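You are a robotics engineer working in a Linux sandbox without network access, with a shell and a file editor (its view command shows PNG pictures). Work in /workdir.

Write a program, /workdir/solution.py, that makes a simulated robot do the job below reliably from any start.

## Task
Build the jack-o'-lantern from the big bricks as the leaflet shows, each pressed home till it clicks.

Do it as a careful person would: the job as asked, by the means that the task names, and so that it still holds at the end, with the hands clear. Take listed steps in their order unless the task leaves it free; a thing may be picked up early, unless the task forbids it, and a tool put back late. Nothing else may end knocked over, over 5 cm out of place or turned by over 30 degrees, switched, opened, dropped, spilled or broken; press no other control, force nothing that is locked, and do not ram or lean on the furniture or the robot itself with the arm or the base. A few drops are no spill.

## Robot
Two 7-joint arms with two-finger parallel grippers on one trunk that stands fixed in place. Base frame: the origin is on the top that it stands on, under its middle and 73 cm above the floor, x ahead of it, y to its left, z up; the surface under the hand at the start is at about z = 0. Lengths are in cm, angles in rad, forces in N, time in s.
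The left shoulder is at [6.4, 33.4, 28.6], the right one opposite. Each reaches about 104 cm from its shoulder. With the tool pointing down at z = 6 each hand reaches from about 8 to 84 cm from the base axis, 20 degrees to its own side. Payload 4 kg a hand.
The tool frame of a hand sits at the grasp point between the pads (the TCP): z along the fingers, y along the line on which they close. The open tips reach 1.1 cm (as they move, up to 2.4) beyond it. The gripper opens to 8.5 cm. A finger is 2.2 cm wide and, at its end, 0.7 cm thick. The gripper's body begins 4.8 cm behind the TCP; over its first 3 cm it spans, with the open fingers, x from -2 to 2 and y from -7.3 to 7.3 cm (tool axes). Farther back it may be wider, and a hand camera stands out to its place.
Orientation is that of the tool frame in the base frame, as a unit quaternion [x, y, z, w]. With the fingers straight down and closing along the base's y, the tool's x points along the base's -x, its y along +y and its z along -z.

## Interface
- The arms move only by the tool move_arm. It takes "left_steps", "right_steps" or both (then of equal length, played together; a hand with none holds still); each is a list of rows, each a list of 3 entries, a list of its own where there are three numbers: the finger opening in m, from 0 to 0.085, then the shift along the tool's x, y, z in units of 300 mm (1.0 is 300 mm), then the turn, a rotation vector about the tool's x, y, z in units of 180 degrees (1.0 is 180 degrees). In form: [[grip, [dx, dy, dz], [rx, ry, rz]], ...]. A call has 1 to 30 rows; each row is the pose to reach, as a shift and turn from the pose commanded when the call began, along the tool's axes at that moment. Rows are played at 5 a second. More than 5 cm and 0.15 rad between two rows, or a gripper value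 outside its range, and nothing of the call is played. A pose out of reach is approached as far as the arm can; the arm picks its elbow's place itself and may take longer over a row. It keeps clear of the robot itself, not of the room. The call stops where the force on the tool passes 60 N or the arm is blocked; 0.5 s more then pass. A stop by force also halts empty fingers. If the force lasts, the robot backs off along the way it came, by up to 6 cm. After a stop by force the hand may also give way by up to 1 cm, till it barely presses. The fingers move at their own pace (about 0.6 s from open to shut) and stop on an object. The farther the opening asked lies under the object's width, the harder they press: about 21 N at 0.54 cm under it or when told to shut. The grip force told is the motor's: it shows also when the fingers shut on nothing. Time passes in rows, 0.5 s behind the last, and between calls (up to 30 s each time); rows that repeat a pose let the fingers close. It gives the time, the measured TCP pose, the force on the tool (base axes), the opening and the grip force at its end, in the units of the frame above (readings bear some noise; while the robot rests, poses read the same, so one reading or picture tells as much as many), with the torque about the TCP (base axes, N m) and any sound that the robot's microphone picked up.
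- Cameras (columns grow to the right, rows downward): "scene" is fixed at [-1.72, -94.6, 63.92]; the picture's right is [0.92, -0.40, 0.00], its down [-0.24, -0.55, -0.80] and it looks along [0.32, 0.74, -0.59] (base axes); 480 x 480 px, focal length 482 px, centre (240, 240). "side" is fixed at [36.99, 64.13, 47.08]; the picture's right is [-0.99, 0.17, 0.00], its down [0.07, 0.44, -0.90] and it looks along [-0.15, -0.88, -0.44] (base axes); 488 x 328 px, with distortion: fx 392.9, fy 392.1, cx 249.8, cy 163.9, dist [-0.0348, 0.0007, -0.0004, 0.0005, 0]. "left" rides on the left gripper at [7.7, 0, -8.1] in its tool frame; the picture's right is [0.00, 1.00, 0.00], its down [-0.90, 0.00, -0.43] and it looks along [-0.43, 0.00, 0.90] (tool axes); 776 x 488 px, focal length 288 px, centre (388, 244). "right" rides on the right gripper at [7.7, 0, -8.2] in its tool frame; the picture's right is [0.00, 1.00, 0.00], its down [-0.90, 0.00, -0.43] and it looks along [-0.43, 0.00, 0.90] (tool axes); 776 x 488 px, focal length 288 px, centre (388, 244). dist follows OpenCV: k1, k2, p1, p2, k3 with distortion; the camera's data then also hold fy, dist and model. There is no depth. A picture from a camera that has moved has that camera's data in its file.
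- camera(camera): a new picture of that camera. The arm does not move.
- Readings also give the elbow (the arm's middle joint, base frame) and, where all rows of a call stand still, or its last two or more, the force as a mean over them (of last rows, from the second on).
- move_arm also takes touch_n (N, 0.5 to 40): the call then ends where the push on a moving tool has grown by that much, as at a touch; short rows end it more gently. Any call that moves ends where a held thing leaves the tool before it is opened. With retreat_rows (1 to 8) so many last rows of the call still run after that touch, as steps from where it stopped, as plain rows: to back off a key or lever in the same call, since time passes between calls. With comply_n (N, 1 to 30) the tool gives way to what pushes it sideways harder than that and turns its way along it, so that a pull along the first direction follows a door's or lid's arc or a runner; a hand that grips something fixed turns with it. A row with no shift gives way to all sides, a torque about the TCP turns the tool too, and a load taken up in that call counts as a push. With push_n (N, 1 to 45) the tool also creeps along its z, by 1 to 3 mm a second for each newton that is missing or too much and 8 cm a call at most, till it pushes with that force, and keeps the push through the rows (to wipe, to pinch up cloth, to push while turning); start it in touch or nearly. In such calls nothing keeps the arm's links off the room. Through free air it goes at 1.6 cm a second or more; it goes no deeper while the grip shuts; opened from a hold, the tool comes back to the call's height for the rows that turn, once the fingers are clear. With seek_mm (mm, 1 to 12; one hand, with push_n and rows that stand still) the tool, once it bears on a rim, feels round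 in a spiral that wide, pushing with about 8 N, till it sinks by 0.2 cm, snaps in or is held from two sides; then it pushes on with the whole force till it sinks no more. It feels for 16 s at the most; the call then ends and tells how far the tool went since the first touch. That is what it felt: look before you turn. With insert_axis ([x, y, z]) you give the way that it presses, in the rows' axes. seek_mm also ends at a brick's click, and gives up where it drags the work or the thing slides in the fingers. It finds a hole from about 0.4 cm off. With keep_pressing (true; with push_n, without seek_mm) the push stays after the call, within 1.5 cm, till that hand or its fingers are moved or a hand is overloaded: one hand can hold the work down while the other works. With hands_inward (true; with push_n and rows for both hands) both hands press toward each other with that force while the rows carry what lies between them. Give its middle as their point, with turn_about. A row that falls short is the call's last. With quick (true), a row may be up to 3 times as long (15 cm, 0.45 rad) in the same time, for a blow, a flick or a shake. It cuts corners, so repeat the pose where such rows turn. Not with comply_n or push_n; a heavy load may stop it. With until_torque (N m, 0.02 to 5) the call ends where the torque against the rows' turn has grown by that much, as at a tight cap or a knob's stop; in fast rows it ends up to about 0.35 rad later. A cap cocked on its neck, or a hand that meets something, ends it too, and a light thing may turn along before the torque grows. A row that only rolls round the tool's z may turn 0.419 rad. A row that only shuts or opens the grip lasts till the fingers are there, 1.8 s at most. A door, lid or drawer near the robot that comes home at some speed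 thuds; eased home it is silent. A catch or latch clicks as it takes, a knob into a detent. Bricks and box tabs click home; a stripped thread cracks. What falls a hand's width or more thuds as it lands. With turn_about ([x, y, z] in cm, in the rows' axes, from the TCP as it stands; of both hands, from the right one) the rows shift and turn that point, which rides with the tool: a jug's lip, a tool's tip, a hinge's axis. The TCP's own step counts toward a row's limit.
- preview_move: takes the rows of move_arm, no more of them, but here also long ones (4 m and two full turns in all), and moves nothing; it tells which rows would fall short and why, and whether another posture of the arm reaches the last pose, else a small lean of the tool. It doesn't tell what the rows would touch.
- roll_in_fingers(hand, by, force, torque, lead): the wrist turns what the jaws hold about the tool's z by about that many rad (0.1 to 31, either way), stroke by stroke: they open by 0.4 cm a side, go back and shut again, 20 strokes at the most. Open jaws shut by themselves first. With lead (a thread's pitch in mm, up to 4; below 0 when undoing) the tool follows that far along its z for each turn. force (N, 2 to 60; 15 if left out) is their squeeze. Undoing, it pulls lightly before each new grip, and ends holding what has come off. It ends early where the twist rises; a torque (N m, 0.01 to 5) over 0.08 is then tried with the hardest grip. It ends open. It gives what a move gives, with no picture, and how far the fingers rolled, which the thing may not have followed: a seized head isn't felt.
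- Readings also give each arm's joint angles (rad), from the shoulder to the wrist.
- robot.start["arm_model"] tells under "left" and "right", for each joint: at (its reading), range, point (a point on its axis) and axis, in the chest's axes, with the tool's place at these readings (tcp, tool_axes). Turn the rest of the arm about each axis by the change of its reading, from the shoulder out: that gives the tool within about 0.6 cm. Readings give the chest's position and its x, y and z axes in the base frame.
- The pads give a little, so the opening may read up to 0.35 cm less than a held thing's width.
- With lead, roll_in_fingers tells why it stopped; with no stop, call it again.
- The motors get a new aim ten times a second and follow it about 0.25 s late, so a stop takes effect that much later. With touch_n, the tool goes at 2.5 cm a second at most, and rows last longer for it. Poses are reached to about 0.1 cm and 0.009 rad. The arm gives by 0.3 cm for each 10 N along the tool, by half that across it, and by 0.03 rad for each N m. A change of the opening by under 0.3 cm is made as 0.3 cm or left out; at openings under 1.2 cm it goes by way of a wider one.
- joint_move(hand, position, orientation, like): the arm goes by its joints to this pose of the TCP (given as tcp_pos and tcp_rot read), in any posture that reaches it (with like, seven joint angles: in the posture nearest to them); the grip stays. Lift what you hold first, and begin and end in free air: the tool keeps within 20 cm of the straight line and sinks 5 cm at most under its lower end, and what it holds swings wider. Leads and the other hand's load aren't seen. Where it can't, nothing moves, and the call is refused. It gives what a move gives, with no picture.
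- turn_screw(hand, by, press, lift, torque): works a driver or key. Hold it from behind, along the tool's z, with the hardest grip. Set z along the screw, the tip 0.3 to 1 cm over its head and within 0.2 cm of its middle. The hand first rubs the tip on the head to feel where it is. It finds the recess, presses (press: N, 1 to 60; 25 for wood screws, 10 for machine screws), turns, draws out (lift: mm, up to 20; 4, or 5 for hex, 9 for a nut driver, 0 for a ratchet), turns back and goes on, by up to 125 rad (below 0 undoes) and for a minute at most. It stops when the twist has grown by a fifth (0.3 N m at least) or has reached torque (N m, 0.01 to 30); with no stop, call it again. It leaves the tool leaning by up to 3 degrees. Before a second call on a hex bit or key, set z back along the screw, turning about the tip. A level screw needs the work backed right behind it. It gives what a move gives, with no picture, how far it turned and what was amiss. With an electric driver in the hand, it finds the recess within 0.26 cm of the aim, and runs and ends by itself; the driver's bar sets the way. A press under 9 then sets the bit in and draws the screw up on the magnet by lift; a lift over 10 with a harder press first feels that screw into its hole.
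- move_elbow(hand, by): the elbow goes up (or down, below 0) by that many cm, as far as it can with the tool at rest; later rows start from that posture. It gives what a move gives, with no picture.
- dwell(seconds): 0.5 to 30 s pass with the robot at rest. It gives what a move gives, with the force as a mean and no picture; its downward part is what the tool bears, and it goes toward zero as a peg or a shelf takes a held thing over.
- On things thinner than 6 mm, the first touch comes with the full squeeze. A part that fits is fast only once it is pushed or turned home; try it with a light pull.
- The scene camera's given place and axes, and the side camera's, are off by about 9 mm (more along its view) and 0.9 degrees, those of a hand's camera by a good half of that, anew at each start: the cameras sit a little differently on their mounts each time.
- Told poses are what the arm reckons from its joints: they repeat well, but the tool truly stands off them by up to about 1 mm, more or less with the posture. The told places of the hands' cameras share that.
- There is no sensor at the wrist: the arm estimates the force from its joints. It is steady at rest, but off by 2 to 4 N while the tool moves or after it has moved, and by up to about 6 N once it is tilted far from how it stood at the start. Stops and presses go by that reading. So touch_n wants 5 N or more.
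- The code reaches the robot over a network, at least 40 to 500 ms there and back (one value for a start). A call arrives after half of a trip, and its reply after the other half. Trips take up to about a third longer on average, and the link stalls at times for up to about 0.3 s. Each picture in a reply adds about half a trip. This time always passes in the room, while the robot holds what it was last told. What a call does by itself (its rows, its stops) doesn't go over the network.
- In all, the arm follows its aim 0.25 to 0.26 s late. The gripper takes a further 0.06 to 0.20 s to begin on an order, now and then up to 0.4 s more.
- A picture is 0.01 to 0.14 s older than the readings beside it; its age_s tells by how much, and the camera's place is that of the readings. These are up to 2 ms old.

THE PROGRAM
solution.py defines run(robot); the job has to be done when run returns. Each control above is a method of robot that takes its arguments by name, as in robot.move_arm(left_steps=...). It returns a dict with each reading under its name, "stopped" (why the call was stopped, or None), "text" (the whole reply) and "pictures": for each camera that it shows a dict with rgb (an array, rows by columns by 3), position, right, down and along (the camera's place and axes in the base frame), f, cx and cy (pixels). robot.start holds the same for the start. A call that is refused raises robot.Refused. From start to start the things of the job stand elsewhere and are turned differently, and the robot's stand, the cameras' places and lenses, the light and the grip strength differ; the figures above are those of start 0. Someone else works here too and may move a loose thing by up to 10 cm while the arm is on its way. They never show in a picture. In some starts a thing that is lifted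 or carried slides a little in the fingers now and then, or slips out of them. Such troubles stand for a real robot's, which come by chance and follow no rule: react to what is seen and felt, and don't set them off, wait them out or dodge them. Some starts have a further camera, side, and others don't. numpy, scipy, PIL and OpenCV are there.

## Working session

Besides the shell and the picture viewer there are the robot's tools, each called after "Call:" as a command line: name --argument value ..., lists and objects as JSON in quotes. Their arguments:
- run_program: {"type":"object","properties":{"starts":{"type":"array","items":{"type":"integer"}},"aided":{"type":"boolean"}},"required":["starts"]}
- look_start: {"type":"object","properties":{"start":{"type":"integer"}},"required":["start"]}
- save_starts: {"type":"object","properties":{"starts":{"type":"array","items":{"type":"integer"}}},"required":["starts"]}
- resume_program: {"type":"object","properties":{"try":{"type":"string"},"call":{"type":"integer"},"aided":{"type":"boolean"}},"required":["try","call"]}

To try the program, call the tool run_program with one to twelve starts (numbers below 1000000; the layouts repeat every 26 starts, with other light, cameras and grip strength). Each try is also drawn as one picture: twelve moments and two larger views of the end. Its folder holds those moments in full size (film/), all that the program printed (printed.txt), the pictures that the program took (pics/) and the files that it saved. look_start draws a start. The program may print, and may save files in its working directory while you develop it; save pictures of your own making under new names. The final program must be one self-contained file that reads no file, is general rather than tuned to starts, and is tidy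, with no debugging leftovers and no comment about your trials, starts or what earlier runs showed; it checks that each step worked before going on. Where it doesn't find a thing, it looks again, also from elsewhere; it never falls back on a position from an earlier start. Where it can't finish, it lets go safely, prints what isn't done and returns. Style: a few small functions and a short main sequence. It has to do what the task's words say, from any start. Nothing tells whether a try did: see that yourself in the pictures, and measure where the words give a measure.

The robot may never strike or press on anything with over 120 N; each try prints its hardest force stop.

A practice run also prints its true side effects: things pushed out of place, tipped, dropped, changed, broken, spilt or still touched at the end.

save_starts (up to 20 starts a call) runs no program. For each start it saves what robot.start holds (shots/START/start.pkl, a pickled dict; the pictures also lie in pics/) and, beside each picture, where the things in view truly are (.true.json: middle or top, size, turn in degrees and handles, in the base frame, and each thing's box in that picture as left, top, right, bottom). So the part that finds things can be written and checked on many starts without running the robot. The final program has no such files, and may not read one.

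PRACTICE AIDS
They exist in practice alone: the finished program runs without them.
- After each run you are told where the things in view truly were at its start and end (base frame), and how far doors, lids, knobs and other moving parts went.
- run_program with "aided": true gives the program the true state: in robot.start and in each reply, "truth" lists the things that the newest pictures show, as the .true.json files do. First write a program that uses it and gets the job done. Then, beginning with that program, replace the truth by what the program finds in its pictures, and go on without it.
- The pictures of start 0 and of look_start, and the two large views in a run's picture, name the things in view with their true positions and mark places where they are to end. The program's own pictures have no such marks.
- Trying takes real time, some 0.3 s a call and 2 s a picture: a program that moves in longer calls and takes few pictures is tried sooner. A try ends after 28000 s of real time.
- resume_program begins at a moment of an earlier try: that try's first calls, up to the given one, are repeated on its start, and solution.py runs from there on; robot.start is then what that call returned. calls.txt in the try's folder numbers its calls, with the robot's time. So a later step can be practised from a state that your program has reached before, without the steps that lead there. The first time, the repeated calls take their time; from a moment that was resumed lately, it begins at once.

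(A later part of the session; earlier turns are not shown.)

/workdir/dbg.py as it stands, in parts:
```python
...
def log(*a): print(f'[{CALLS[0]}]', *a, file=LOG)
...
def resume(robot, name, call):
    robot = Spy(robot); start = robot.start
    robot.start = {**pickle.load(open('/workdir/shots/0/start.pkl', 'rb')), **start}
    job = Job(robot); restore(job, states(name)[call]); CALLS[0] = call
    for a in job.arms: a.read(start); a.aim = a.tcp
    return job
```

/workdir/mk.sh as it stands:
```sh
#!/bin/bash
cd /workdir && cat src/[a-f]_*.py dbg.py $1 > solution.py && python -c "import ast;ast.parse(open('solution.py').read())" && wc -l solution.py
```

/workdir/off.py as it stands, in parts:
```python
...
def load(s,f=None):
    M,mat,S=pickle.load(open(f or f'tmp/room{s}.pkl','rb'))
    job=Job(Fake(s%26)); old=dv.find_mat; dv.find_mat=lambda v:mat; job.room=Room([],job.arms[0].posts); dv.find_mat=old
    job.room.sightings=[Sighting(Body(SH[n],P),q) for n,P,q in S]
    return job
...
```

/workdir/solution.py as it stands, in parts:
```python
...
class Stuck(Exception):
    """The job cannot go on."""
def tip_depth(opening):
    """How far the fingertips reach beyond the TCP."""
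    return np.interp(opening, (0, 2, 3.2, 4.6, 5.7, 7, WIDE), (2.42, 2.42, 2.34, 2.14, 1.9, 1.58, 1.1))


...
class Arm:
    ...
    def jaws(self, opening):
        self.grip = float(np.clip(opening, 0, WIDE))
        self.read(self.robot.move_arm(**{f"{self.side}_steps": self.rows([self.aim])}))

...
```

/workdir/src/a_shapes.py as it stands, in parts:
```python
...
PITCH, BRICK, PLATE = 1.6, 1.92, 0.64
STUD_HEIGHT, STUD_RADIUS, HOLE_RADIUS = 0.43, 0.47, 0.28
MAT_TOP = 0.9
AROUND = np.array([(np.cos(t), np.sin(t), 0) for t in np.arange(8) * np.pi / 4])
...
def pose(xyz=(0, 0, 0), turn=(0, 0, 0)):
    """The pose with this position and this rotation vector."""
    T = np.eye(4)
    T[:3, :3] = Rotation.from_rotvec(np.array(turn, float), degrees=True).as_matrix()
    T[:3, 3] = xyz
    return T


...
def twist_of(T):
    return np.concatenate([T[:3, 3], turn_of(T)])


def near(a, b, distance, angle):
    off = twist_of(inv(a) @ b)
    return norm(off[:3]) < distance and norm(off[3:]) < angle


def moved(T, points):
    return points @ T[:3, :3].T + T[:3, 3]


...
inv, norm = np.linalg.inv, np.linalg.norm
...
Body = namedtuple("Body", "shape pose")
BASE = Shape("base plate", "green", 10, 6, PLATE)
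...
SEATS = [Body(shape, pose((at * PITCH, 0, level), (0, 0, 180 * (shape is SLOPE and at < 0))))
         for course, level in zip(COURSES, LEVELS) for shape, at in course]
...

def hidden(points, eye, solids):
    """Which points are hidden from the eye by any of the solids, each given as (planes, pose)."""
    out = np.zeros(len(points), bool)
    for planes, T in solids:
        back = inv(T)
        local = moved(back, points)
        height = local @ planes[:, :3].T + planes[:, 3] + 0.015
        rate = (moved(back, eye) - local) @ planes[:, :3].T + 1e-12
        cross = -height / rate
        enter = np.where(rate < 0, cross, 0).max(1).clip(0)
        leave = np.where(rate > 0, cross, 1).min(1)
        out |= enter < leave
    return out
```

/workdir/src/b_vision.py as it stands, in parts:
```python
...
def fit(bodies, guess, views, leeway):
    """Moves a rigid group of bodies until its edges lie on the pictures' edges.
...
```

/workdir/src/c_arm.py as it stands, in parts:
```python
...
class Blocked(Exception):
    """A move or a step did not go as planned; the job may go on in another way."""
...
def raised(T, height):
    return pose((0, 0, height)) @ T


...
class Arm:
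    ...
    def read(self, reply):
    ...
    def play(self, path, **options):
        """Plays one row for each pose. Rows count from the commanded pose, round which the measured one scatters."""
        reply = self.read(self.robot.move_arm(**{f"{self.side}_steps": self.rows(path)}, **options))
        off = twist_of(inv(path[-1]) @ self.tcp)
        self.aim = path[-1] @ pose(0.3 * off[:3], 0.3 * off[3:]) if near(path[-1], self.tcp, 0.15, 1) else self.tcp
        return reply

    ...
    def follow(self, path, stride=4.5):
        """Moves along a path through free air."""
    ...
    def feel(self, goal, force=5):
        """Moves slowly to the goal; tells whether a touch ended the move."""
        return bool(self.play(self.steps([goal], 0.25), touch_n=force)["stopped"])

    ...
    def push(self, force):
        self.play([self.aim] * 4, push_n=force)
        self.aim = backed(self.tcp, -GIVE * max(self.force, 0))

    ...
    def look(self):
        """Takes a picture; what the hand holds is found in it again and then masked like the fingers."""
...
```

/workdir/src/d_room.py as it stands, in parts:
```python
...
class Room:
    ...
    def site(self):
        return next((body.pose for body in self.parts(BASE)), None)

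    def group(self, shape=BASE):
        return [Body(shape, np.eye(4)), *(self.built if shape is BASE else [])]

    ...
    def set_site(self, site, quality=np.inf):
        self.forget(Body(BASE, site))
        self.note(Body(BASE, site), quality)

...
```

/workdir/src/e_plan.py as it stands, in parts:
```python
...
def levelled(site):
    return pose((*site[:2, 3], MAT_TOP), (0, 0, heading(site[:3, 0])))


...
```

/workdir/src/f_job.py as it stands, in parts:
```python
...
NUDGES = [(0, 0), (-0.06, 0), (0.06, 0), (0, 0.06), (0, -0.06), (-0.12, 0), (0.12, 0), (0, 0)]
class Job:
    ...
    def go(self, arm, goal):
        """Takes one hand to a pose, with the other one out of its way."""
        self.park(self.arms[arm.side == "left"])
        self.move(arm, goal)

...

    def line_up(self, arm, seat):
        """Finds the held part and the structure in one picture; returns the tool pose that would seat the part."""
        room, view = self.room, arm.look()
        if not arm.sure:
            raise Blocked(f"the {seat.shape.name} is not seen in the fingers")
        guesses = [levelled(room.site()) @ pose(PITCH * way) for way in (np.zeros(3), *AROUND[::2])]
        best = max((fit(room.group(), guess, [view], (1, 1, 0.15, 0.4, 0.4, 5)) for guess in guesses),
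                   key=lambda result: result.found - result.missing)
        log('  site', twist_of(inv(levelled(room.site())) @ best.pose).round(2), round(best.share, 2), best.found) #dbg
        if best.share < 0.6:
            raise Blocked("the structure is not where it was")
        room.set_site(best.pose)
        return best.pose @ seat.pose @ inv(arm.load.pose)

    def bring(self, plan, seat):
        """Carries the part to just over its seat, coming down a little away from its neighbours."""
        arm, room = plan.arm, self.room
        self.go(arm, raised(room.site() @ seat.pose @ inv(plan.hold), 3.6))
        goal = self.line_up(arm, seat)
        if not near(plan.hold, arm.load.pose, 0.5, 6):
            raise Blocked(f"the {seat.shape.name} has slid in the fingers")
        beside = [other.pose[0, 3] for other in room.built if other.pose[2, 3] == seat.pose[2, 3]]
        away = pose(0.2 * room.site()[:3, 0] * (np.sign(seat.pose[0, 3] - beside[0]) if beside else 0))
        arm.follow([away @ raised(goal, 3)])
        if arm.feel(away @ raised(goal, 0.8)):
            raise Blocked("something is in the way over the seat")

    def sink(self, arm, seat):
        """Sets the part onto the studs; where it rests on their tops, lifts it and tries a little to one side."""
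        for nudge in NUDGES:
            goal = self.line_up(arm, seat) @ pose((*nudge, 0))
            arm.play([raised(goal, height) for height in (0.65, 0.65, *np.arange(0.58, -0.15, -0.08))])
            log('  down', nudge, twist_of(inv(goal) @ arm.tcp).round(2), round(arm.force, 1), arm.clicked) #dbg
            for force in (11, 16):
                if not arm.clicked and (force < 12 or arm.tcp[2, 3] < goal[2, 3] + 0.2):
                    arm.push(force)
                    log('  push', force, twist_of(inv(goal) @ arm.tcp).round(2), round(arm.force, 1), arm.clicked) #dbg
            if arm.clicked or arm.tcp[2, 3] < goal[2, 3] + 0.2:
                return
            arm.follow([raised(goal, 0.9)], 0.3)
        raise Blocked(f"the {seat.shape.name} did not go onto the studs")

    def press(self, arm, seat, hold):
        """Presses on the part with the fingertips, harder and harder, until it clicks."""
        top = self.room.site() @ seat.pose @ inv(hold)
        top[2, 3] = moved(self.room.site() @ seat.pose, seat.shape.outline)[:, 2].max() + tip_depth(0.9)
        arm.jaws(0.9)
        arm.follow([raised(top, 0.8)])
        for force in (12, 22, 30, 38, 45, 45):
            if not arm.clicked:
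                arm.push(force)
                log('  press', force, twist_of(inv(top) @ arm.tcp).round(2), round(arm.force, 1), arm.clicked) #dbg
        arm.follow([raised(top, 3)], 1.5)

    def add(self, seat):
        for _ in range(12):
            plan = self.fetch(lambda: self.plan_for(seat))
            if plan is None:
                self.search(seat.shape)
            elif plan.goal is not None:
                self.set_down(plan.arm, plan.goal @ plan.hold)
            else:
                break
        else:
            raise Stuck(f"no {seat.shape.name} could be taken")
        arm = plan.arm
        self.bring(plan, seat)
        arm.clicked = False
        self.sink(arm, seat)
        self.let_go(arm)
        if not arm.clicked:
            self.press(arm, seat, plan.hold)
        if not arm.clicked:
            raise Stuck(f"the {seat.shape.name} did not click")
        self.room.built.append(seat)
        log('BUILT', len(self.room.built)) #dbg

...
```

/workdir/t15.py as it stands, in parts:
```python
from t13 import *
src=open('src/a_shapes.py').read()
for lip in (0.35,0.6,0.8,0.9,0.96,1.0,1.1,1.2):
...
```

View /workdir/runs/022_start0/film.png

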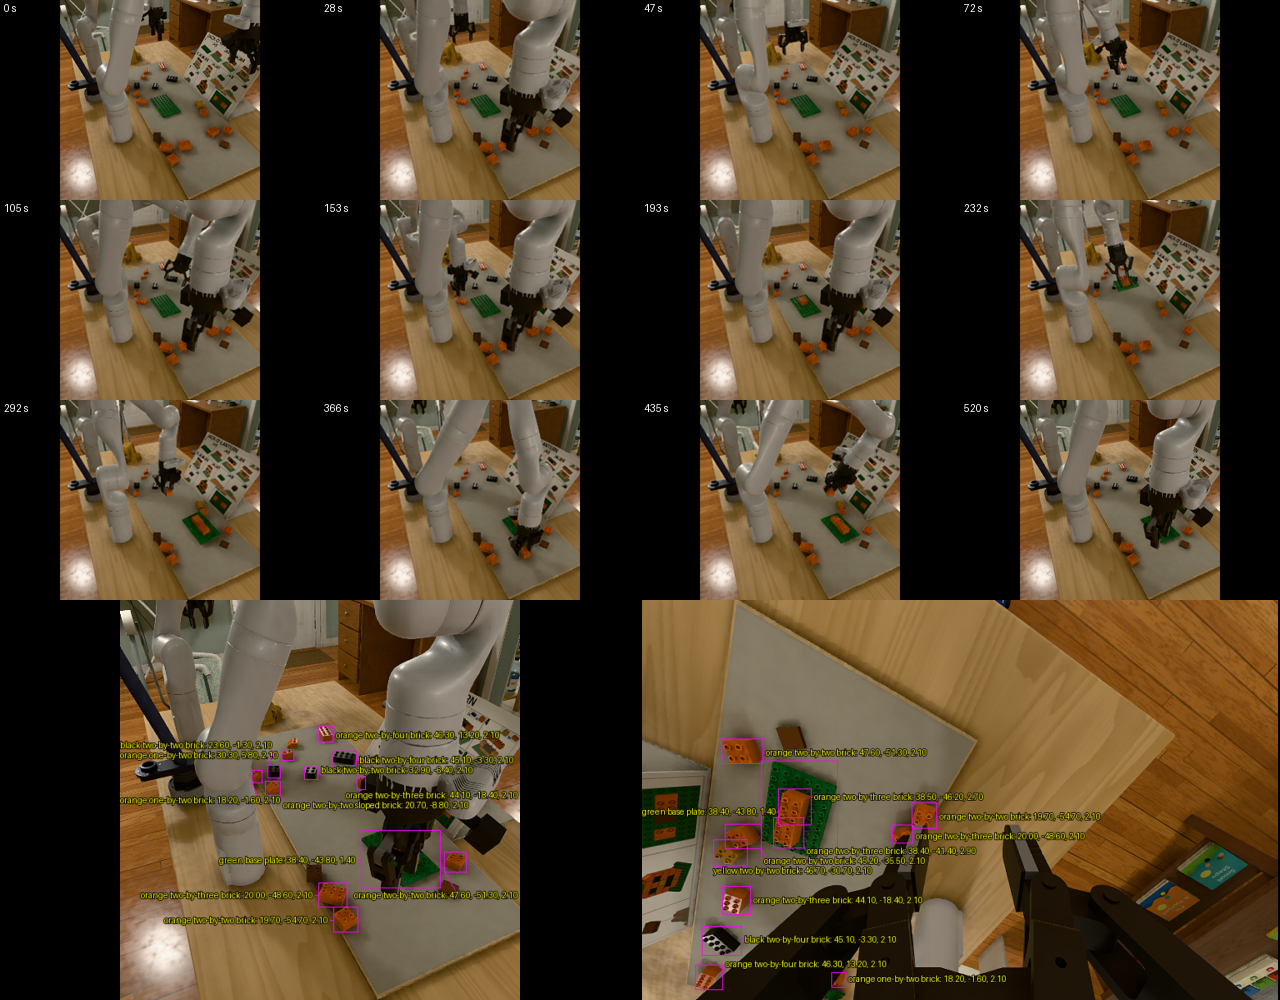

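```bash
cd /workdir; python - <<'E'
p='src/f_job.py'; s=open(p).read()
a=s.index('    def line_up(self'); b=s.index('    def bring(self')
s=s[:a]+'''    def line_up(self, arm, seat):
        """Finds the held part and the structure in one picture; returns the tool pose that would seat the part.

        None means that the structure does not stand on the mat where it stood.
        """
        room, view = self.room, arm.look()
        guesses = [levelled(room.site()) @ pose(PITCH * way) for way in (np.zeros(3), *AROUND[::2])]
        best = max((fit(room.group(), guess, [view], (1, 1, 0.15, 0.4, 0.4, 5)) for guess in guesses),
                   key=lambda result: result.found - result.missing)
        log('  site', twist_of(inv(levelled(room.site())) @ best.pose).round(2), round(best.share, 2), best.found) #dbg
        if best.share < 0.6 or best.pose[2, 3] > MAT_TOP + 0.22:
            return None
        room.set_site(best.pose)
        return best.pose @ seat.pose @ inv(arm.load.pose)

'''+s[b:]
a=s.index('    def bring(self'); b=s.index('    def press(self')
s=s[:a]+'''    def bring(self, plan, seat):
        """Carries the part to just over its seat, coming down a little away from its neighbours."""
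        arm, room = plan.arm, self.room
        self.go(arm, raised(room.site() @ seat.pose @ inv(plan.hold), 3.6))
        beside = [other.pose[0, 3] for other in room.built if other.pose[2, 3] == seat.pose[2, 3]]
        away = pose(0.2 * room.site()[:3, 0] * (np.sign(seat.pose[0, 3] - beside[0]) if beside else 0))
        for height in (0.8, None):
            goal = self.line_up(arm, seat)
            if goal is None:
                raise Blocked("the structure is not where it was")
            if not arm.sure or not near(plan.hold, arm.load.pose, 0.5, 6):
                raise Blocked(f"the {seat.shape.name} has slid in the fingers")
            if height is None:
                return goal
            arm.follow([away @ raised(goal, 3)])
            if arm.feel(away @ raised(goal, height)):
                raise Blocked("something is in the way over the seat")

    def sink(self, arm, seat, goal):
        """Sets the part onto the studs; where it rests on their tops, lifts it and tries a little to one side."""
        for nudge in NUDGES:
            goal = goal @ pose((*nudge, 0))
            arm.play([raised(goal, height) for height in (0.65, 0.65, *np.arange(0.58, -0.15, -0.08))])
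            log('  down', nudge, twist_of(inv(goal) @ arm.tcp).round(2), round(arm.force, 1), arm.clicked) #dbg
            for force in (11, 16):
                if not arm.clicked and (force < 12 or arm.tcp[2, 3] < goal[2, 3] + 0.4):
                    arm.push(force)
                    log('  push', force, twist_of(inv(goal) @ arm.tcp).round(2), round(arm.force, 1), arm.clicked) #dbg
            low = arm.tcp
            if arm.clicked or low[2, 3] < goal[2, 3] + 0.25:
                return
            arm.follow([raised(goal, 0.85)], 0.3)
            goal = self.line_up(arm, seat)
            if goal is None:  # The structure has come along: the part grips its studs already.
                log('  came along') #dbg
                return arm.follow([low], 0.2)
        raise Blocked(f"the {seat.shape.name} did not go onto the studs")

'''+s[b:]
s=s.replace('''        self.bring(plan, seat)
        arm.clicked = False
        self.sink(arm, seat)''','''        goal = self.bring(plan, seat)
        arm.clicked = False
        self.sink(arm, seat, goal)''')
open(p,'w').write(s)
E
./mk.sh
```

```text
1420 solution.py
```

Call:
run_program --starts '[0]'

```text
start 0: the program ran to its end; ended at 362 s after 170 calls; force stops 0; side effects: none; picture: runs/023_start0/film.png
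truly, at the start (base frame, cm): green base plate middle [31.0, -23.6, 1.4], turned -89.0 degrees; orange two-by-three brick middle [41.5, -49.2, 2.1], turned -165.0 degrees; orange two-by-three brick middle [20.0, -48.6, 2.1], turned 137.0 degrees; orange two-by-two brick middle [19.7, -54.7, 2.1], turned 11.0 degrees; black two-by-four brick middle [45.1, -3.3, 2.1], turned -41.0 degrees; orange two-by-two brick middle [44.9, -37.0, 2.1], turned -45.0 degrees; orange two-by-three brick middle [21.1, -16.5, 2.1], turned 133.0 degrees; yellow two-by-two brick middle [46.7, -30.7, 2.1], turned -16.0 degrees; orange two-by-three brick middle [27.0, -50.7, 2.1], turned 167.0 degrees; orange one-by-two brick middle [30.3, 5.8, 2.1], turned 6.0 degrees; black two-by-two brick middle [32.9, -6.4, 2.1], turned 58.0 degrees; orange two-by-two brick middle [47.6, -51.3, 2.1], turned 120.0 degrees; black two-by-two brick middle [23.6, -1.3, 2.1], turned 69.0 degrees; orange one-by-two brick middle [18.2, -1.6, 2.1], turned 46.0 degrees; orange two-by-two sloped brick middle [20.7, -8.8, 2.1], turned 180.0 degrees; orange two-by-four brick middle [46.3, 13.2, 2.1], turned 81.0 degrees
truly, at the end (base frame, cm): green base plate middle [31.1, -23.8, 1.4], turned -88.0 degrees; orange two-by-three brick middle [31.1, -26.2, 2.7], turned 92.0 degrees; orange two-by-three brick middle [20.0, -48.6, 2.1], turned 137.0 degrees; orange two-by-two brick middle [19.7, -54.7, 2.1], turned 11.0 degrees; black two-by-four brick middle [31.1, -23.8, 4.6], turned -88.0 degrees; orange two-by-two brick middle [31.3, -33.3, 2.2], turned 92.0 degrees; orange two-by-three brick middle [31.0, -21.4, 2.7], turned 92.0 degrees; yellow two-by-two brick middle [46.7, -30.7, 2.1], turned -16.0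 degrees; orange two-by-three brick middle [27.0, -50.7, 2.1], turned 167.0 degrees; orange one-by-two brick middle [30.3, 5.8, 2.1], turned 6.0 degrees; black two-by-two brick middle [32.9, -6.4, 2.1], turned 58.0 degrees; orange two-by-two brick middle [30.9, -19.0, 4.6], turned 92.0 degrees; black two-by-two brick middle [23.6, -1.3, 2.1], turned 69.0 degrees; orange one-by-two brick middle [18.2, -1.6, 2.1], turned 46.0 degrees; orange two-by-two sloped brick middle [20.7, -8.8, 2.1], turned 180.0 degrees; orange two-by-four brick middle [46.3, 13.2, 2.1], turned 81.0 degrees
Not done, as the orange 2x2 did not click. Still to be built: orange 2x2, yellow 2x2, orange 2x3, orange 2x3, orange 2x2, black 2x2, black 2x2, orange 2x1, orange 2x1, orange 2x4, orange slope, orange slope, green 2x3 plate, brown 2x2, brown tile.
```

```bash
cd /workdir; tail -n +6 runs/023_start0/log.txt | cut -c1-260; tail -30 runs/023_start0/calls.txt | cut -c1-200; ls runs/023_start0/pics | tail
```

```text
[56] site [ 31.  -23.7   0.9] -89 0.3
[58] take orange 2x3 [ 21.1 -16.5   1.8] left  tilt 0 lean 0 cost 0.1
[63]   hold [-0.02  0.04 -0.08 -0.    0.07 -0.28] 0.89 104 3.15
[65]   hold [-0.02  0.08  0.06 -0.04 -0.19  0.13] 0.9 104 3.15
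[65]   site [-0.01  0.02 -0.03 -0.1   0.01 -0.06] 0.97 437
[68]   hold [ 0.   -0.03 -0.01  0.12  0.16 -0.12] 0.92 108 3.15
[68]   site [-0.03  0.01 -0.03 -0.12  0.01  0.04] 0.93 401
[69]   down (0, 0) [ 0.05 -0.06 -0.33  0.36 -0.03  0.03] 6.0 False
[70]   push 11 [ 0.07 -0.08 -0.29  0.03 -0.03  0.03] 11.4 False
[71]   push 16 [ 0.12 -0.06  0.04  0.03 -0.03  0.03] 14.2 True
[73] BUILT 1
[77] take orange 2x3 [ 41.6 -49.2   1.9] right  tilt 0 lean 0 cost 0.9
[82]   hold [ 0.03 -0.01 -0.05  0.05  0.2   0.17] 0.91 107 3.15
[84]   hold [-0.07  0.05  0.   -0.05 -0.36  0.06] 0.92 108 3.15
[84]   site [ 0.01  0.01  0.01 -0.14 -0.02  0.32] 0.92 384
[87]   hold [ 0.01  0.01  0.04 -0.02  0.   -0.06] 0.91 106 3.15
[87]   site [-0.04  0.01  0.03 -0.13  0.01 -0.02] 0.9 368
[88]   down (0, 0) [-0.02 -0.03 -0.21  0.04 -0.4   0.05] 13.2 False
[89]   push 11 [-0.02 -0.03 -0.21  0.04 -0.4   0.05] 10.6 False
[90]   push 16 [-0.03 -0.02  0.03  0.04 -0.4   0.05] 12.4 True
[93] BUILT 2
[96] take black 2x4 [45.2 -3.4  1.8] left  tilt 0 lean 0 cost 0.2
[101]   hold [-0.11  0.08 -0.05 -0.15  0.25 -0.24] 0.8 115 3.15
[103]   hold [-0.01  0.04  0.05  0.   -0.08  0.04] 0.7 99 3.15
[103]   site [ 0.13 -0.01  0.01 -0.13  0.04 -0.34] 0.94 445
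[106]   hold [-0.   -0.01  0.01  0.05  0.25  0.14] 0.63 90 3.15
[106]   site [-0.01  0.01 -0.01 -0.15  0.04 -0.  ] 0.96 404
[107]   down (0, 0) [ 0.04 -0.07 -0.32 -0.03  0.02 -0.22] 5.7 False
[108]   push 11 [ 0.05 -0.07 -0.3   0.05  0.1  -0.22] 11.2 False
[109]   push 16 [ 0.05 -0.07 -0.28  0.04  0.26 -0.22] 15.5 False
[112]   hold [ 0.02 -0.03  0.09 -0.03 -0.03 -0.05] 0.64 91 3.15
[112]   site [ 0.04  0.01  0.69  0.23  0.31 -0.29] 0.92 388
[112]   came along
[118]   press 12 [ 0.12 -0.02 -0.31  0.39  0.45 -0.28] 11.8 False
[119]   press 22 [ 0.2  -0.08 -0.01  0.39  0.45 -0.28] 18.6 True
[120] BUILT 3
[124] take orange 2x2 [ 47.6 -51.2   1.8] right  tilt 0 lean 0 cost 0.4
[129]   hold [-0.08 -0.02 -0.1   0.08  0.17  0.02] 0.9 83 3.15
[131]   hold [-0.04  0.07  0.01  0.04 -0.22  0.12] 0.92 84 3.15
[131]   site [-0.06 -0.    0.01 -0.25  0.01  0.55] 0.94 594
[134]   hold [ 0.04  0.02 -0.   -0.07 -0.02  0.03] 0.76 68 3.15
[134]   site [-0.03  0.02  0.   -0.27 -0.02  0.01] 0.96 488
[135]   down (0, 0) [-0.01 -0.02  0.02  0.07 -0.04 -0.06] 4.8 False
[136]   push 11 [ 0.01 -0.02  0.13 -0.01 -0.12 -0.14] 14.0 True
[139] BUILT 4
[141] take orange 2x2 [ 44.9 -37.    1.9] right  tilt 0 lean 0 cost 0.9
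[146]   hold [-0.03  0.02 -0.13  0.16 -0.06  0.14] 0.91 84 3.15
[148]   hold [-0.03  0.02  0.05  0.09  0.23  0.11] 0.89 81 3.15
[148]   site [ 0.09 -0.03 -0.   -0.07 -0.15 -0.01] 0.88 446
[151]   hold [-0.    0.03  0.03 -0.    0.02 -0.  ] 0.89 81 3.15
[151]   site [-0.02  0.01  0.   -0.13 -0.05  0.01] 0.89 330
[152]   down (0, 0) [ 0.05 -0.05 -0.3   0.29  0.    0.04] 13.2 False
[153]   push 11 [ 0.05 -0.05 -0.28  0.29  0.17  0.04] 10.3 False
[154]   push 16 [ 0.1  -0.04 -0.19  0.29  0.16  0.2 ] 15.2 False
[160]   press 12 [ 0.02  0.03  0.68 -0.36 -0.22 -0.21] -0.2 False
[161]   press 22 [ 0.01  0.01  1.98 -0.19 -0.7  -0.21] 27.8 False
[162]   press 30 [ 0.01  0.    1.99 -0.19 -0.7  -0.21] 28.6 False
[163]   press 38 [ 0.02 -0.01  1.99 -0.1  -0.78 -0.21] 35.1 False
[164]   press 45 [ 0.02 -0.02  2.    0.06 -0.78 -0.21] 43.4 False
[165]   press 45 [ 0.02  0.    1.99  0.14 -0.7  -0.21] 43.6 False
141 314.3 s camera
142 316.2 s move_arm
143 319.9 s move_arm
144 321.1 s move_arm
145 322.4 s move_arm
146 322.7 s camera
147 325.3 s move_arm
148 325.5 s camera
149 326.8 s move_arm
150 329.4 s move_arm
151 329.8 s camera
152 333.2 s move_arm
153 334.8 s move_arm
154 336.3 s move_arm
155 337.9 s move_arm
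156 339.6 s move_arm
157 340.6 s move_arm
158 341.9 s move_arm
159 342.9 s move_arm
160 344.4 s move_arm
161 346.0 s move_arm
162 347.5 s move_arm
163 349.1 s move_arm
164 350.6 s move_arm
165 352.2 s move_arm
166 354.2 s move_arm
167 355.1 s move_arm
168 356.3 s move_arm
169 357.8 s move_arm
170 361.6 s move_arm
163_right.json
163_right.png
171_right.json
171_right.png
176_right.json
176_right.png
178_right.json
178_right.png
181_right.json
181_right.png
```

```bash
cd /workdir; cat > exp2.py <<'E'
def run(robot):
    job = resume(robot, '023_start0', 151)
    arm = job.arms[1]; seat = SEATS[4]; room = job.room
    def rel(tag):
        arm.look()
        log(tag, 'brick in seat', twist_of(inv(room.site() @ seat.pose) @ arm.tcp @ arm.load.pose).round(2), 'F', round(arm.force,1), arm.clicked)
    goal = job.line_up(arm, seat); arm.clicked = False
    rel('start')
    for nudge in [(0,0)]:
        goal = goal @ pose((*nudge, 0))
        arm.play([raised(goal, h) for h in (0.65,0.65,0.55,0.45)]); rel('0.45')
        arm.play([raised(goal, h) for h in (0.37,0.3)]); rel('0.3')
        arm.play([raised(goal, h) for h in (0.22,0.15)]); rel('0.15')
        arm.play([raised(goal, h) for h in (0.07,0.0)]); rel('0.0')
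        arm.push(11); rel('push11')
        arm.push(16); rel('push16')
        arm.follow([raised(goal, 0.85)], 0.3)
        goal = job.line_up(arm, seat)
E
./mk.sh exp2.py
```

```text
1438 solution.py
```

Call:
resume_program --try "023_start0" --call 151

```text
start 0: the program ran to its end; ended at 345 s after 17 calls; force stops 0; side effects: wj pumpkin is still touched; picture: runs/024_start0/film.png
truly, at the start (base frame, cm): green base plate middle [31.0, -23.6, 1.4], turned -89.0 degrees; orange two-by-three brick middle [41.5, -49.2, 2.1], turned -165.0 degrees; orange two-by-three brick middle [20.0, -48.6, 2.1], turned 137.0 degrees; orange two-by-two brick middle [19.7, -54.7, 2.1], turned 11.0 degrees; black two-by-four brick middle [45.1, -3.3, 2.1], turned -41.0 degrees; orange two-by-two brick middle [44.9, -37.0, 2.1], turned -45.0 degrees; orange two-by-three brick middle [21.1, -16.5, 2.1], turned 133.0 degrees; yellow two-by-two brick middle [46.7, -30.7, 2.1], turned -16.0 degrees; orange two-by-three brick middle [27.0, -50.7, 2.1], turned 167.0 degrees; orange one-by-two brick middle [30.3, 5.8, 2.1], turned 6.0 degrees; black two-by-two brick middle [32.9, -6.4, 2.1], turned 58.0 degrees; orange two-by-two brick middle [47.6, -51.3, 2.1], turned 120.0 degrees; black two-by-two brick middle [23.6, -1.3, 2.1], turned 69.0 degrees; orange one-by-two brick middle [18.2, -1.6, 2.1], turned 46.0 degrees; orange two-by-two sloped brick middle [20.7, -8.8, 2.1], turned 180.0 degrees; orange two-by-four brick middle [46.3, 13.2, 2.1], turned 81.0 degrees
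truly, at the end (base frame, cm): green base plate middle [31.0, -23.9, 2.0], turned -88.0 degrees; orange two-by-three brick middle [31.1, -26.2, 3.4], turned 92.0 degrees; orange two-by-three brick middle [20.0, -48.6, 2.1], turned 137.0 degrees; orange two-by-two brick middle [19.7, -54.7, 2.1], turned 11.0 degrees; black two-by-four brick middle [31.0, -23.7, 5.2], turned -88.0 degrees; orange two-by-two brick middle [31.2, -28.6, 5.5], turned -88.0 degrees; orange two-by-three brick middle [30.9, -21.4, 3.1], turned 92.0 degrees; yellow two-by-two brick middle [46.7, -30.7, 2.1], turned -16.0 degrees; orange two-by-three brick middle [27.0, -50.7, 2.1], turned 167.0 degrees; orange one-by-two brick middle [30.3, 5.8, 2.1], turned 6.0 degrees; black two-by-two brick middle [32.9, -6.4, 2.1], turned 58.0 degrees; orange two-by-two brick middle [30.9, -18.9, 4.9], turned 92.0 degrees; black two-by-two brick middle [23.6, -1.3, 2.1], turned 69.0 degrees; orange one-by-two brick middle [18.2, -1.6, 2.1], turned 46.0 degrees; orange two-by-two sloped brick middle [20.7, -8.8, 2.1], turned 180.0 degrees; orange two-by-four brick middle [46.3, 13.2, 2.1], turned 81.0 degrees
```

```bash
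cd /workdir; cat runs/024_start0/log.txt | cut -c1-260; ls runs/024_start0/pics
```

```text
[152]   hold [ 0.   -0.04 -0.01  0.09  0.01 -0.03] 0.9 82 3.15
[152]   site [-0.01 -0.02  0.01 -0.16 -0.04  0.03] 0.9 343
[153]   hold [ 0.   -0.    0.    0.   -0.02 -0.01] 0.89 81 3.15
[153] start brick in seat [ 0.33  0.04  0.81  0.33 -0.27 -0.1 ] F 0.1 False
[155]   hold [-0.    0.03  0.02  0.01 -0.13 -0.03] 0.9 82 3.15
[155] 0.45 brick in seat [-0.06 -0.01  0.44 -0.06 -0.15 -0.14] F -0.3 False
[157]   hold [ 0.04  0.   -0.04 -0.    0.08 -0.02] 0.88 81 3.15
[157] 0.3 brick in seat [-0.05  0.01  0.32 -0.06 -0.07 -0.16] F -0.4 False
[159]   hold [-0.02 -0.   -0.02  0.02 -0.16 -0.03] 0.9 83 3.15
[159] 0.15 brick in seat [-0.02  0.02  0.24 -0.04 -0.06 -0.19] F 4.1 False
[161]   hold [-0.   -0.01  0.04  0.02  0.19 -0.02] 0.88 80 3.15
[161] 0.0 brick in seat [-0.01  0.02  0.14 -0.02 -0.03 -0.21] F 5.1 False
[163]   hold [ 0.01 -0.02  0.    0.11  0.03 -0.01] 0.89 81 3.15
[163] push11 brick in seat [-0.02  0.02 -0.06  0.09  0.16 -0.21] F 9.8 True
[165]   hold [-0.    0.    0.01  0.02  0.02 -0.01] 0.9 82 3.15
[165] push16 brick in seat [-0.03  0.02 -0.06  0.11  0.18 -0.23] F 13.8 True
[166] HEARD heard: pop
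[168]   hold [-0.02  0.03  0.02  0.01  0.17  0.03] 0.9 82 3.15
[168]   site [-0.12  0.08  0.03 -0.11 -0.31  0.65] 0.45 173
182_right.json
182_right.png
183_right.json
183_right.png
184_right.json
184_right.png
187_right.json
187_right.png
189_right.json
189_right.png
191_right.json
191_right.png
193_right.json
193_right.png
195_right.json
195_right.png
197_right.json
197_right.png
200_right.json
200_right.png
```

```bash
cd /workdir
python - <<'E'
p='src/a_shapes.py'; s=open(p).read()
s=s.replace('''def hidden(points''','''def studs_under(seat):
    studs = [moved(inv(seat.pose) @ at, stud) for shape, at in (Body(BASE, np.eye(4)), *SEATS) for stud in shape.studs]
    return int((abs(np.array(studs) - (0, 0, STUD_HEIGHT)) < (*seat.shape.half, 0.1)).all(1).sum())


def hidden(points''')
open(p,'w').write(s)
p='src/f_job.py'; s=open(p).read()
a=s.index('    def line_up(self'); b=s.index('    def add(self')
s=s[:a]+'''    def line_up(self, plan, seat):
        """Finds the held part and the structure in one picture; returns the tool pose that would seat the part.

        None means that the structure does not stand on the mat where it stood.
        """
        arm, room, view = plan.arm, self.room, plan.arm.look()
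        guesses = [levelled(room.site()) @ pose(PITCH * way) for way in (np.zeros(3), *AROUND[::2])]
        best = max((fit(room.group(), guess, [view], (1, 1, 0.15, 0.4, 0.4, 5)) for guess in guesses),
                   key=lambda result: result.found - result.missing)
        log('  site', twist_of(inv(levelled(room.site())) @ best.pose).round(2), round(best.share, 2), best.found) #dbg
        if best.share < 0.6 or best.pose[2, 3] > MAT_TOP + 0.2:
            return None
        if not arm.sure or not near(plan.hold, arm.load.pose, 0.5, 6):
            raise Blocked(f"the {seat.shape.name} has slid in the fingers")
        room.set_site(best.pose)
        return best.pose @ seat.pose @ inv(arm.load.pose)

    def bring(self, plan, seat):
        """Carries the part to just over its seat, coming down a little away from its neighbours."""
        arm, room = plan.arm, self.room
        self.go(arm, raised(room.site() @ seat.pose @ inv(plan.hold), 3.6))
        beside = [other.pose[0, 3] for other in room.built if other.pose[2, 3] == seat.pose[2, 3]]
        away = pose(0.2 * room.site()[:3, 0] * (np.sign(seat.pose[0, 3] - beside[0]) if beside else 0))
        goal = self.line_up(plan, seat)
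        if goal is not None:
            arm.follow([away @ raised(goal, 3)])
            if arm.feel(away @ raised(goal, 0.8)):
                raise Blocked("something is in the way over the seat")
            goal = self.line_up(plan, seat)
        if goal is None:
            raise Blocked("the structure is not where it was")
        return goal

    def sink(self, plan, seat, goal):
        """Pushes the part onto the studs; where it rests on their tops, lifts it and tries a little to one side."""
        arm = plan.arm
        for nudge in NUDGES:
            goal = goal @ pose((*nudge, 0))
            arm.play([raised(goal, height) for height in (0.65, 0.65, 0.54, 0.43, 0.43, 0.32, 0.32, 0.21, 0.1)])
            log('  down', nudge, twist_of(inv(goal) @ arm.tcp).round(2), round(arm.force, 1), arm.clicked) #dbg
            for force in (11, 17) if studs_under(seat) > 2 else (11,):
                if not arm.clicked and arm.tcp[2, 3] < goal[2, 3] + 0.6:
                    arm.push(force)
                    log('  push', force, twist_of(inv(goal) @ arm.tcp).round(2), round(arm.force, 1), arm.clicked) #dbg
            if arm.clicked:
                return
            low = arm.tcp
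            arm.follow([raised(goal, 0.8)], 0.3)
            goal = self.line_up(plan, seat)
            if goal is None:  # The structure has come along, so the part grips its studs.
                log('  came along') #dbg
                return arm.follow([low], 0.2)
        raise Blocked(f"the {seat.shape.name} did not go onto the studs")

    def press(self, plan, seat):
        """Presses on the part with the fingertips, harder and harder, until it clicks."""
        arm, home = plan.arm, self.room.site() @ seat.pose
        top = home @ inv(plan.hold)
        top[2, 3] = moved(home, seat.shape.outline)[:, 2].max() + tip_depth(0.9)
        arm.jaws(0.9)
        arm.feel(raised(top, 0.1))
        for force in np.linspace(8, min(45, 8 * studs_under(seat)), 5)[[1, 2, 3, 4, 4]]:
            if not arm.clicked and arm.tcp[2, 3] > top[2, 3] - 0.3:
                arm.push(force)
                log('  press', force, twist_of(inv(top) @ arm.tcp).round(2), round(arm.force, 1), arm.clicked) #dbg
        arm.follow([raised(top, 3)], 1.5)

'''+s[b:]
s=s.replace('''        self.sink(arm, seat, goal)''','''        self.sink(plan, seat, goal)''')
s=s.replace('''self.press(arm, seat, plan.hold)''','''self.press(plan, seat)''')
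s=s.replace('''raise Stuck(f"the {seat.shape.name} did not click")''','''raise Blocked(f"the {seat.shape.name} did not click")''')
open(p,'w').write(s)
E
./mk.sh; python -c "
import os; os.chdir('tmp')
exec(open('../solution.py').read()); print([studs_under(s) for s in SEATS])"
```

```text
1427 solution.py
[6, 6, 8, 2, 2, 4, 6, 6, 4, 4, 4, 2, 2, 8, 4, 4, 6, 4, 4]
```

Call:
run_program --starts '[0]'

```text
start 0: the program ran to its end; ended at 964 s after 506 calls; force stops 0; side effects: none; picture: runs/025_start0/film.png
truly, at the start (base frame, cm): green base plate middle [31.0, -23.6, 1.4], turned -89.0 degrees; orange two-by-three brick middle [41.5, -49.2, 2.1], turned -165.0 degrees; orange two-by-three brick middle [20.0, -48.6, 2.1], turned 137.0 degrees; orange two-by-two brick middle [19.7, -54.7, 2.1], turned 11.0 degrees; black two-by-four brick middle [45.1, -3.3, 2.1], turned -41.0 degrees; orange two-by-two brick middle [44.9, -37.0, 2.1], turned -45.0 degrees; orange two-by-three brick middle [21.1, -16.5, 2.1], turned 133.0 degrees; yellow two-by-two brick middle [46.7, -30.7, 2.1], turned -16.0 degrees; orange two-by-three brick middle [27.0, -50.7, 2.1], turned 167.0 degrees; orange one-by-two brick middle [30.3, 5.8, 2.1], turned 6.0 degrees; black two-by-two brick middle [32.9, -6.4, 2.1], turned 58.0 degrees; orange two-by-two brick middle [47.6, -51.3, 2.1], turned 120.0 degrees; black two-by-two brick middle [23.6, -1.3, 2.1], turned 69.0 degrees; orange one-by-two brick middle [18.2, -1.6, 2.1], turned 46.0 degrees; orange two-by-two sloped brick middle [20.7, -8.8, 2.1], turned 180.0 degrees; orange two-by-four brick middle [46.3, 13.2, 2.1], turned 81.0 degrees
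truly, at the end (base frame, cm): green base plate middle [31.3, -24.4, 1.4], turned -90.0 degrees; orange two-by-three brick middle [31.3, -26.8, 2.7], turned 90.0 degrees; orange two-by-three brick middle [31.3, -28.4, 6.6], turned 90.0 degrees; orange two-by-two brick middle [31.3, -24.4, 8.5], turned 0.0 degrees; black two-by-four brick middle [31.3, -24.4, 4.6], turned -90.0 degrees; orange two-by-two brick middle [31.3, -29.2, 4.6], turned 90.0 degrees; orange two-by-three brick middle [31.3, -22.0, 2.7], turned 90.0 degrees; yellow two-by-two brick middle [31.3, -24.4, 6.6], turned -180.0 degrees; orange two-by-three brick middle [31.3, -20.4, 6.6], turned 90.0 degrees; orange one-by-two brick middle [31.3, -18.8, 8.5], turned 0.0 degrees; black two-by-two brick middle [31.3, -21.2, 8.5], turned 0.0 degrees; orange two-by-two brick middle [31.3, -19.6, 4.6], turned 90.0 degrees; black two-by-two brick middle [31.4, -27.6, 8.5], turned 0.0 degrees; orange one-by-two brick middle [31.4, -30.0, 8.5], turned 0.0 degrees; orange two-by-two sloped brick middle [31.3, -19.6, 10.4], turned 90.0 degrees; orange two-by-four brick middle [31.3, -24.4, 10.4], turned 90.0 degrees
Done: all parts are in place and have clicked home.
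```

```bash
cd /workdir; tail -n +6 runs/025_start0/log.txt | grep -v 'hold\|site' | cut -c1-160
```

```text
[58] take orange 2x3 [ 21.2 -16.6   1.9] left  tilt 0 lean 0 cost 0.1
[69]   down (0, 0) [ 0.01 -0.04 -0.31 -0.14  0.17  0.17] 4.9 False
[70]   push 11 [ 0.05 -0.05 -0.28 -0.14  0.17  0.09] 11.0 False
[71]   push 17 [ 0.1  -0.07  0.01 -0.06  0.25  0.09] 12.6 False
[73]   came along
[79]   press 17.25 [ 0.13  0.01 -0.04  0.07  0.24 -0.27] 17.9 True
[80] BUILT 1
[85] take orange 2x3 [ 41.6 -49.2   1.9] right  tilt 0 lean 0 cost 0.9
[96]   down (0, 0) [-0.    0.02 -0.28 -0.1  -0.1   0.32] 7.1 False
[97]   push 11 [-0.    0.02 -0.25 -0.1  -0.1   0.32] 10.8 False
[98]   push 17 [-0.01  0.01  0.05 -0.01 -0.18  0.16] 15.1 True
[101] BUILT 2
[104] take black 2x4 [45.2 -3.4  1.8] left  tilt 0 lean 0 cost 0.2
[115]   down (0, 0) [ 0.04 -0.02 -0.43 -0.11 -0.26  0.15] 5.6 False
[116]   push 11 [ 0.08 -0.04 -0.4  -0.03 -0.18  0.15] 10.8 False
[117]   push 17 [ 0.07 -0.04 -0.39 -0.03  0.15  0.15] 16.6 False
[119]   came along
[125]   press 17.25 [ 0.11 -0.05 -0.29  0.38  0.51  0.15] 16.5 False
[126]   press 26.5 [ 0.19 -0.1  -0.01  0.3   0.27  0.07] 25.3 True
[128] BUILT 3
[132] take orange 2x2 [ 47.6 -51.2   1.8] right  tilt 0 lean 0 cost 0.4
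[143]   down (0, 0) [ 0.03 -0.02 -0.21 -0.02  0.07  0.01] 3.8 False
[144]   push 11 [ 0.03 -0.04  0.06 -0.02  0.07  0.01] 11.8 True
[147] BUILT 4
[149] take orange 2x2 [ 44.9 -37.    1.8] right  tilt 0 lean 0 cost 0.9
[160]   down (0, 0) [-0.04 -0.   -0.2   0.19  0.07  0.04] 3.6 False
[161]   push 11 [-0.05 -0.02  0.14  0.03  0.07  0.04] 9.3 True
[164] BUILT 5
[166] take yellow 2x2 [ 46.8 -30.7   1.9] right  tilt 0 lean 0 cost 0.7
[177]   down (0, 0) [-0.01 -0.01 -0.24  0.13 -0.04  0.11] 6.5 False
[178]   push 11 [-0.01 -0.01 -0.21  0.13 -0.04  0.11] 10.8 False
[179]   push 17 [-0.   -0.01  0.06  0.13 -0.04  0.11] 17.3 True
[182] BUILT 6
[184] take orange 2x3 [ 27.1 -50.7   1.9] right  tilt 0 lean 0 cost 1.2
[195]   down (0, 0) [-0.03 -0.01 -0.29 -0.38  0.07  0.04] 6.0 False
[196]   push 11 [-0.03 -0.01 -0.25 -0.38  0.07  0.04] 10.5 False
[197]   push 17 [-0.02  0.01 -0.08 -0.38  0.07  0.04] 14.4 False
[200]   came along
[206]   press 17.25 [-0.   -0.05  0.05 -0.03 -0.02  0.13] 17.0 True
[208] BUILT 7
[210] take orange 2x3 [ 20.  -48.5   1.9] right move tilt 30 lean 0 cost 0.9
[218]   set down [ 32.1  -52.49   0.93] 0 False
[222] take orange 2x3 [ 32.2 -52.5   1.9] right  tilt 0 lean 0 cost 1.2
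[233]   down (0, 0) [-0.06 -0.06 -0.32  0.15 -0.18 -0.08] 6.8 False
[234]   push 11 [-0.06 -0.06 -0.31  0.15 -0.18 -0.08] 10.4 False
[235]   push 17 [-0.06 -0.03 -0.25  0.07 -0.27 -0.24] 16.9 False
[238]   came along
[244]   press 17.25 [ 0.02 -0.06 -0.22 -0.02  0.03 -0.07] 17.5 False
[245]   press 26.5 [ 0.01 -0.07  0.03  0.06 -0.06 -0.07] 27.2 True
[247] BUILT 8
[249] take orange 2x2 [ 19.8 -54.6   1.8] right move tilt 15 lean 0 cost 0.6
[257]   set down [ 24.08 -60.38   0.86] 0 False
[261] take orange 2x2 [ 24.1 -60.6   1.8] right  tilt 0 lean 0 cost 0.9
[272]   down (0, 0) [-0.05 -0.1  -0.3  -0.3   0.32  0.28] 7.6 False
[273]   push 11 [-0.05 -0.11 -0.3  -0.3   0.32  0.28] 11.0 False
[274]   push 17 [-0.05 -0.11 -0.29 -0.3   0.16  0.28] 17.2 False
[278]   down (-0.06, 0) [-0.07  0.02 -0.24  0.29  0.22  0.18] 2.9 False
[279]   push 11 [-0.05  0.03 -0.07  0.21  0.3   0.02] 7.8 False
[280]   push 17 [-0.07  0.01  0.07  0.21  0.3   0.02] 17.4 True
[283] BUILT 9
[285] take black 2x2 [32.9 -6.4  1.9] right  tilt 0 lean 0 cost 0.3
[296]   down (0, 0) [-0.07 -0.02 -0.19  0.07 -0.16  0.03] 4.3 False
[297]   push 11 [-0.07 -0.02 -0.16  0.07 -0.33  0.03] 10.7 False
[298]   push 17 [-0.08 -0.04  0.1  -0.01 -0.57  0.03] 16.6 True
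[301] BUILT 10
[305] take black 2x2 [23.7 -1.4  1.8] left  tilt 0 lean 0 cost 0.3
[316]   down (0, 0) [-0.02  0.01 -0.33 -0.08 -0.21 -0.01] 3.3 False
[317]   push 11 [ 0.05 -0.   -0.26  0.09 -0.04 -0.01] 10.5 False
[318]   push 17 [ 0.11 -0.04  0.01  0.    0.04 -0.01] 16.0 True
[320] BUILT 11
[322] take orange 2x1 [30.4  5.7  1.9] left  tilt 0 lean 0 cost 0.2
[333]   down (0, 0) [ 0.    0.01 -0.29 -0.05  0.02  0.1 ] 4.3 False
[334]   push 11 [ 0.06 -0.04  0.01 -0.05  0.34  0.1 ] 10.2 True
[336] BUILT 12
[338] take orange 2x1 [18.3 -1.7  1.9] left  tilt 0 lean 0 cost 0.9
[349]   down (0, 0) [ 0.01 -0.03 -0.37  0.03  0.09 -0.11] 3.9 False
[350]   push 11 [ 0.06 -0.04 -0.37  0.19  0.09 -0.11] 11.4 False
[352]   came along
[358]   press 10.0 [ 0.09  0.03 -0.02  0.13  0.08 -0.15] 6.8 False
[359]   press 12.0 [ 0.12  0.01  0.01  0.13  0.24 -0.15] 12.3 True
[360] BUILT 13
[362] take orange 2x4 [46.4 13.1  1.8] left  tilt 0 lean 0 cost 0.1
[373]   down (0, 0) [ 0.03  0.04 -0.41 -0.13 -0.35 -0.02] 6.4 False
[374]   push 11 [ 0.07  0.04 -0.39 -0.13 -0.19 -0.1 ] 10.3 False
[375]   push 17 [ 0.06  0.03 -0.38 -0.05  0.21 -0.01] 16.9 False
[378]   down (-0.06, 0) [ 0.    0.   -0.29  0.16  0.07 -0.08] 4.0 False
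[379]   push 11 [ 0.02 -0.01 -0.25  0.16  0.07 -0.08] 11.3 False
[380]   push 17 [ 0.06 -0.04 -0.21  0.25  0.31 -0.08] 16.1 False
[382]   came along
[388]   press 17.25 [ 0.07 -0.06 -0.3  -0.16  0.38  0.17] 16.2 False
[389]   press 26.5 [ 0.13 -0.14  0.   -0.16  0.38  0.17] 23.6 True
[391] BUILT 14
[393] take orange slope [20.8 -8.8  1.9] left  tilt 0 lean 0 cost 0.1
[404]   down (0, 0) [ 0.06 -0.04 -0.32 -0.17 -0.13 -0.1 ] 4.0 False
[405]   push 11 [ 0.1  -0.07 -0.15 -0.09  0.12 -0.1 ] 10.1 False
[406]   push 17 [ 0.09 -0.06  0.08  0.07  0.28 -0.1 ] 16.6 True
[408] BUILT 15
[414] take orange slope [34.2 11.8  1.9] right  tilt 0 lean 0 cost 0.5
[425]   down (0, 0) [ 0.03  0.09 -0.32  0.27 -0.23 -0.2 ] 6.5 False
[426]   push 11 [ 0.03  0.1  -0.3   0.18 -0.31 -0.21] 9.3 False
[427]   push 17 [ 0.03  0.1  -0.28  0.1  -0.23 -0.21] 17.3 False
[431]   down (-0.06, 0) [ 0.02  0.07 -0.2  -0.08 -0.25  0.02] 4.3 False
[432]   push 11 [ 0.02  0.08  0.06 -0.08 -0.25  0.02] 8.7 False
[433]   push 17 [ 0.02  0.07  0.12 -0.   -0.17  0.02] 17.9 True
[436] BUILT 16
[438] take green 2x3 plate [16.5  8.3  0.9] right  tilt 12 lean 12 cost 0.4
[450]   down (0, 0) [-0.02  0.01 -0.31 -0.01 -0.13 -0.04] 5.8 False
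[451]   push 11 [-0.02  0.   -0.27 -0.1  -0.21 -0.04] 9.2 False
[452]   push 17 [-0.02 -0.01  0.04 -0.1  -0.21 -0.04] 14.8 True
[455] BUILT 17
[457] take brown 2x2 [ 18.9 -41.9   1.9] right move tilt 30 lean 0 cost 0.8
[465]   set down [ 32.1  -52.37   0.93] 0 False
[469] take brown 2x2 [ 32.1 -52.4   1.9] right  tilt 0 lean 0 cost 0.6
[480]   down (0, 0) [ 0.07  0.01 -0.38 -0.1  -0.39 -0.06] 10.2 False
[481]   push 11 [ 0.07 -0.   -0.36 -0.1  -0.39 -0.06] 10.5 False
[482]   push 17 [ 0.04 -0.05  0.08 -0.1  -0.06 -0.06] 13.2 True
[485] BUILT 18
[487] take brown tile [ 42.1 -56.4   1.2] right  tilt 0 lean 0 cost 0.1
[498]   down (0, 0) [ 0.02 -0.04 -0.3  -0.04 -0.08 -0.1 ] 5.4 False
[499]   push 11 [ 0.   -0.02 -0.13 -0.04 -0.24 -0.1 ] 8.9 False
[500]   push 17 [ 0.02 -0.02  0.09 -0.12 -0.16 -0.1 ] 16.0 True
[503] BUILT 19
```

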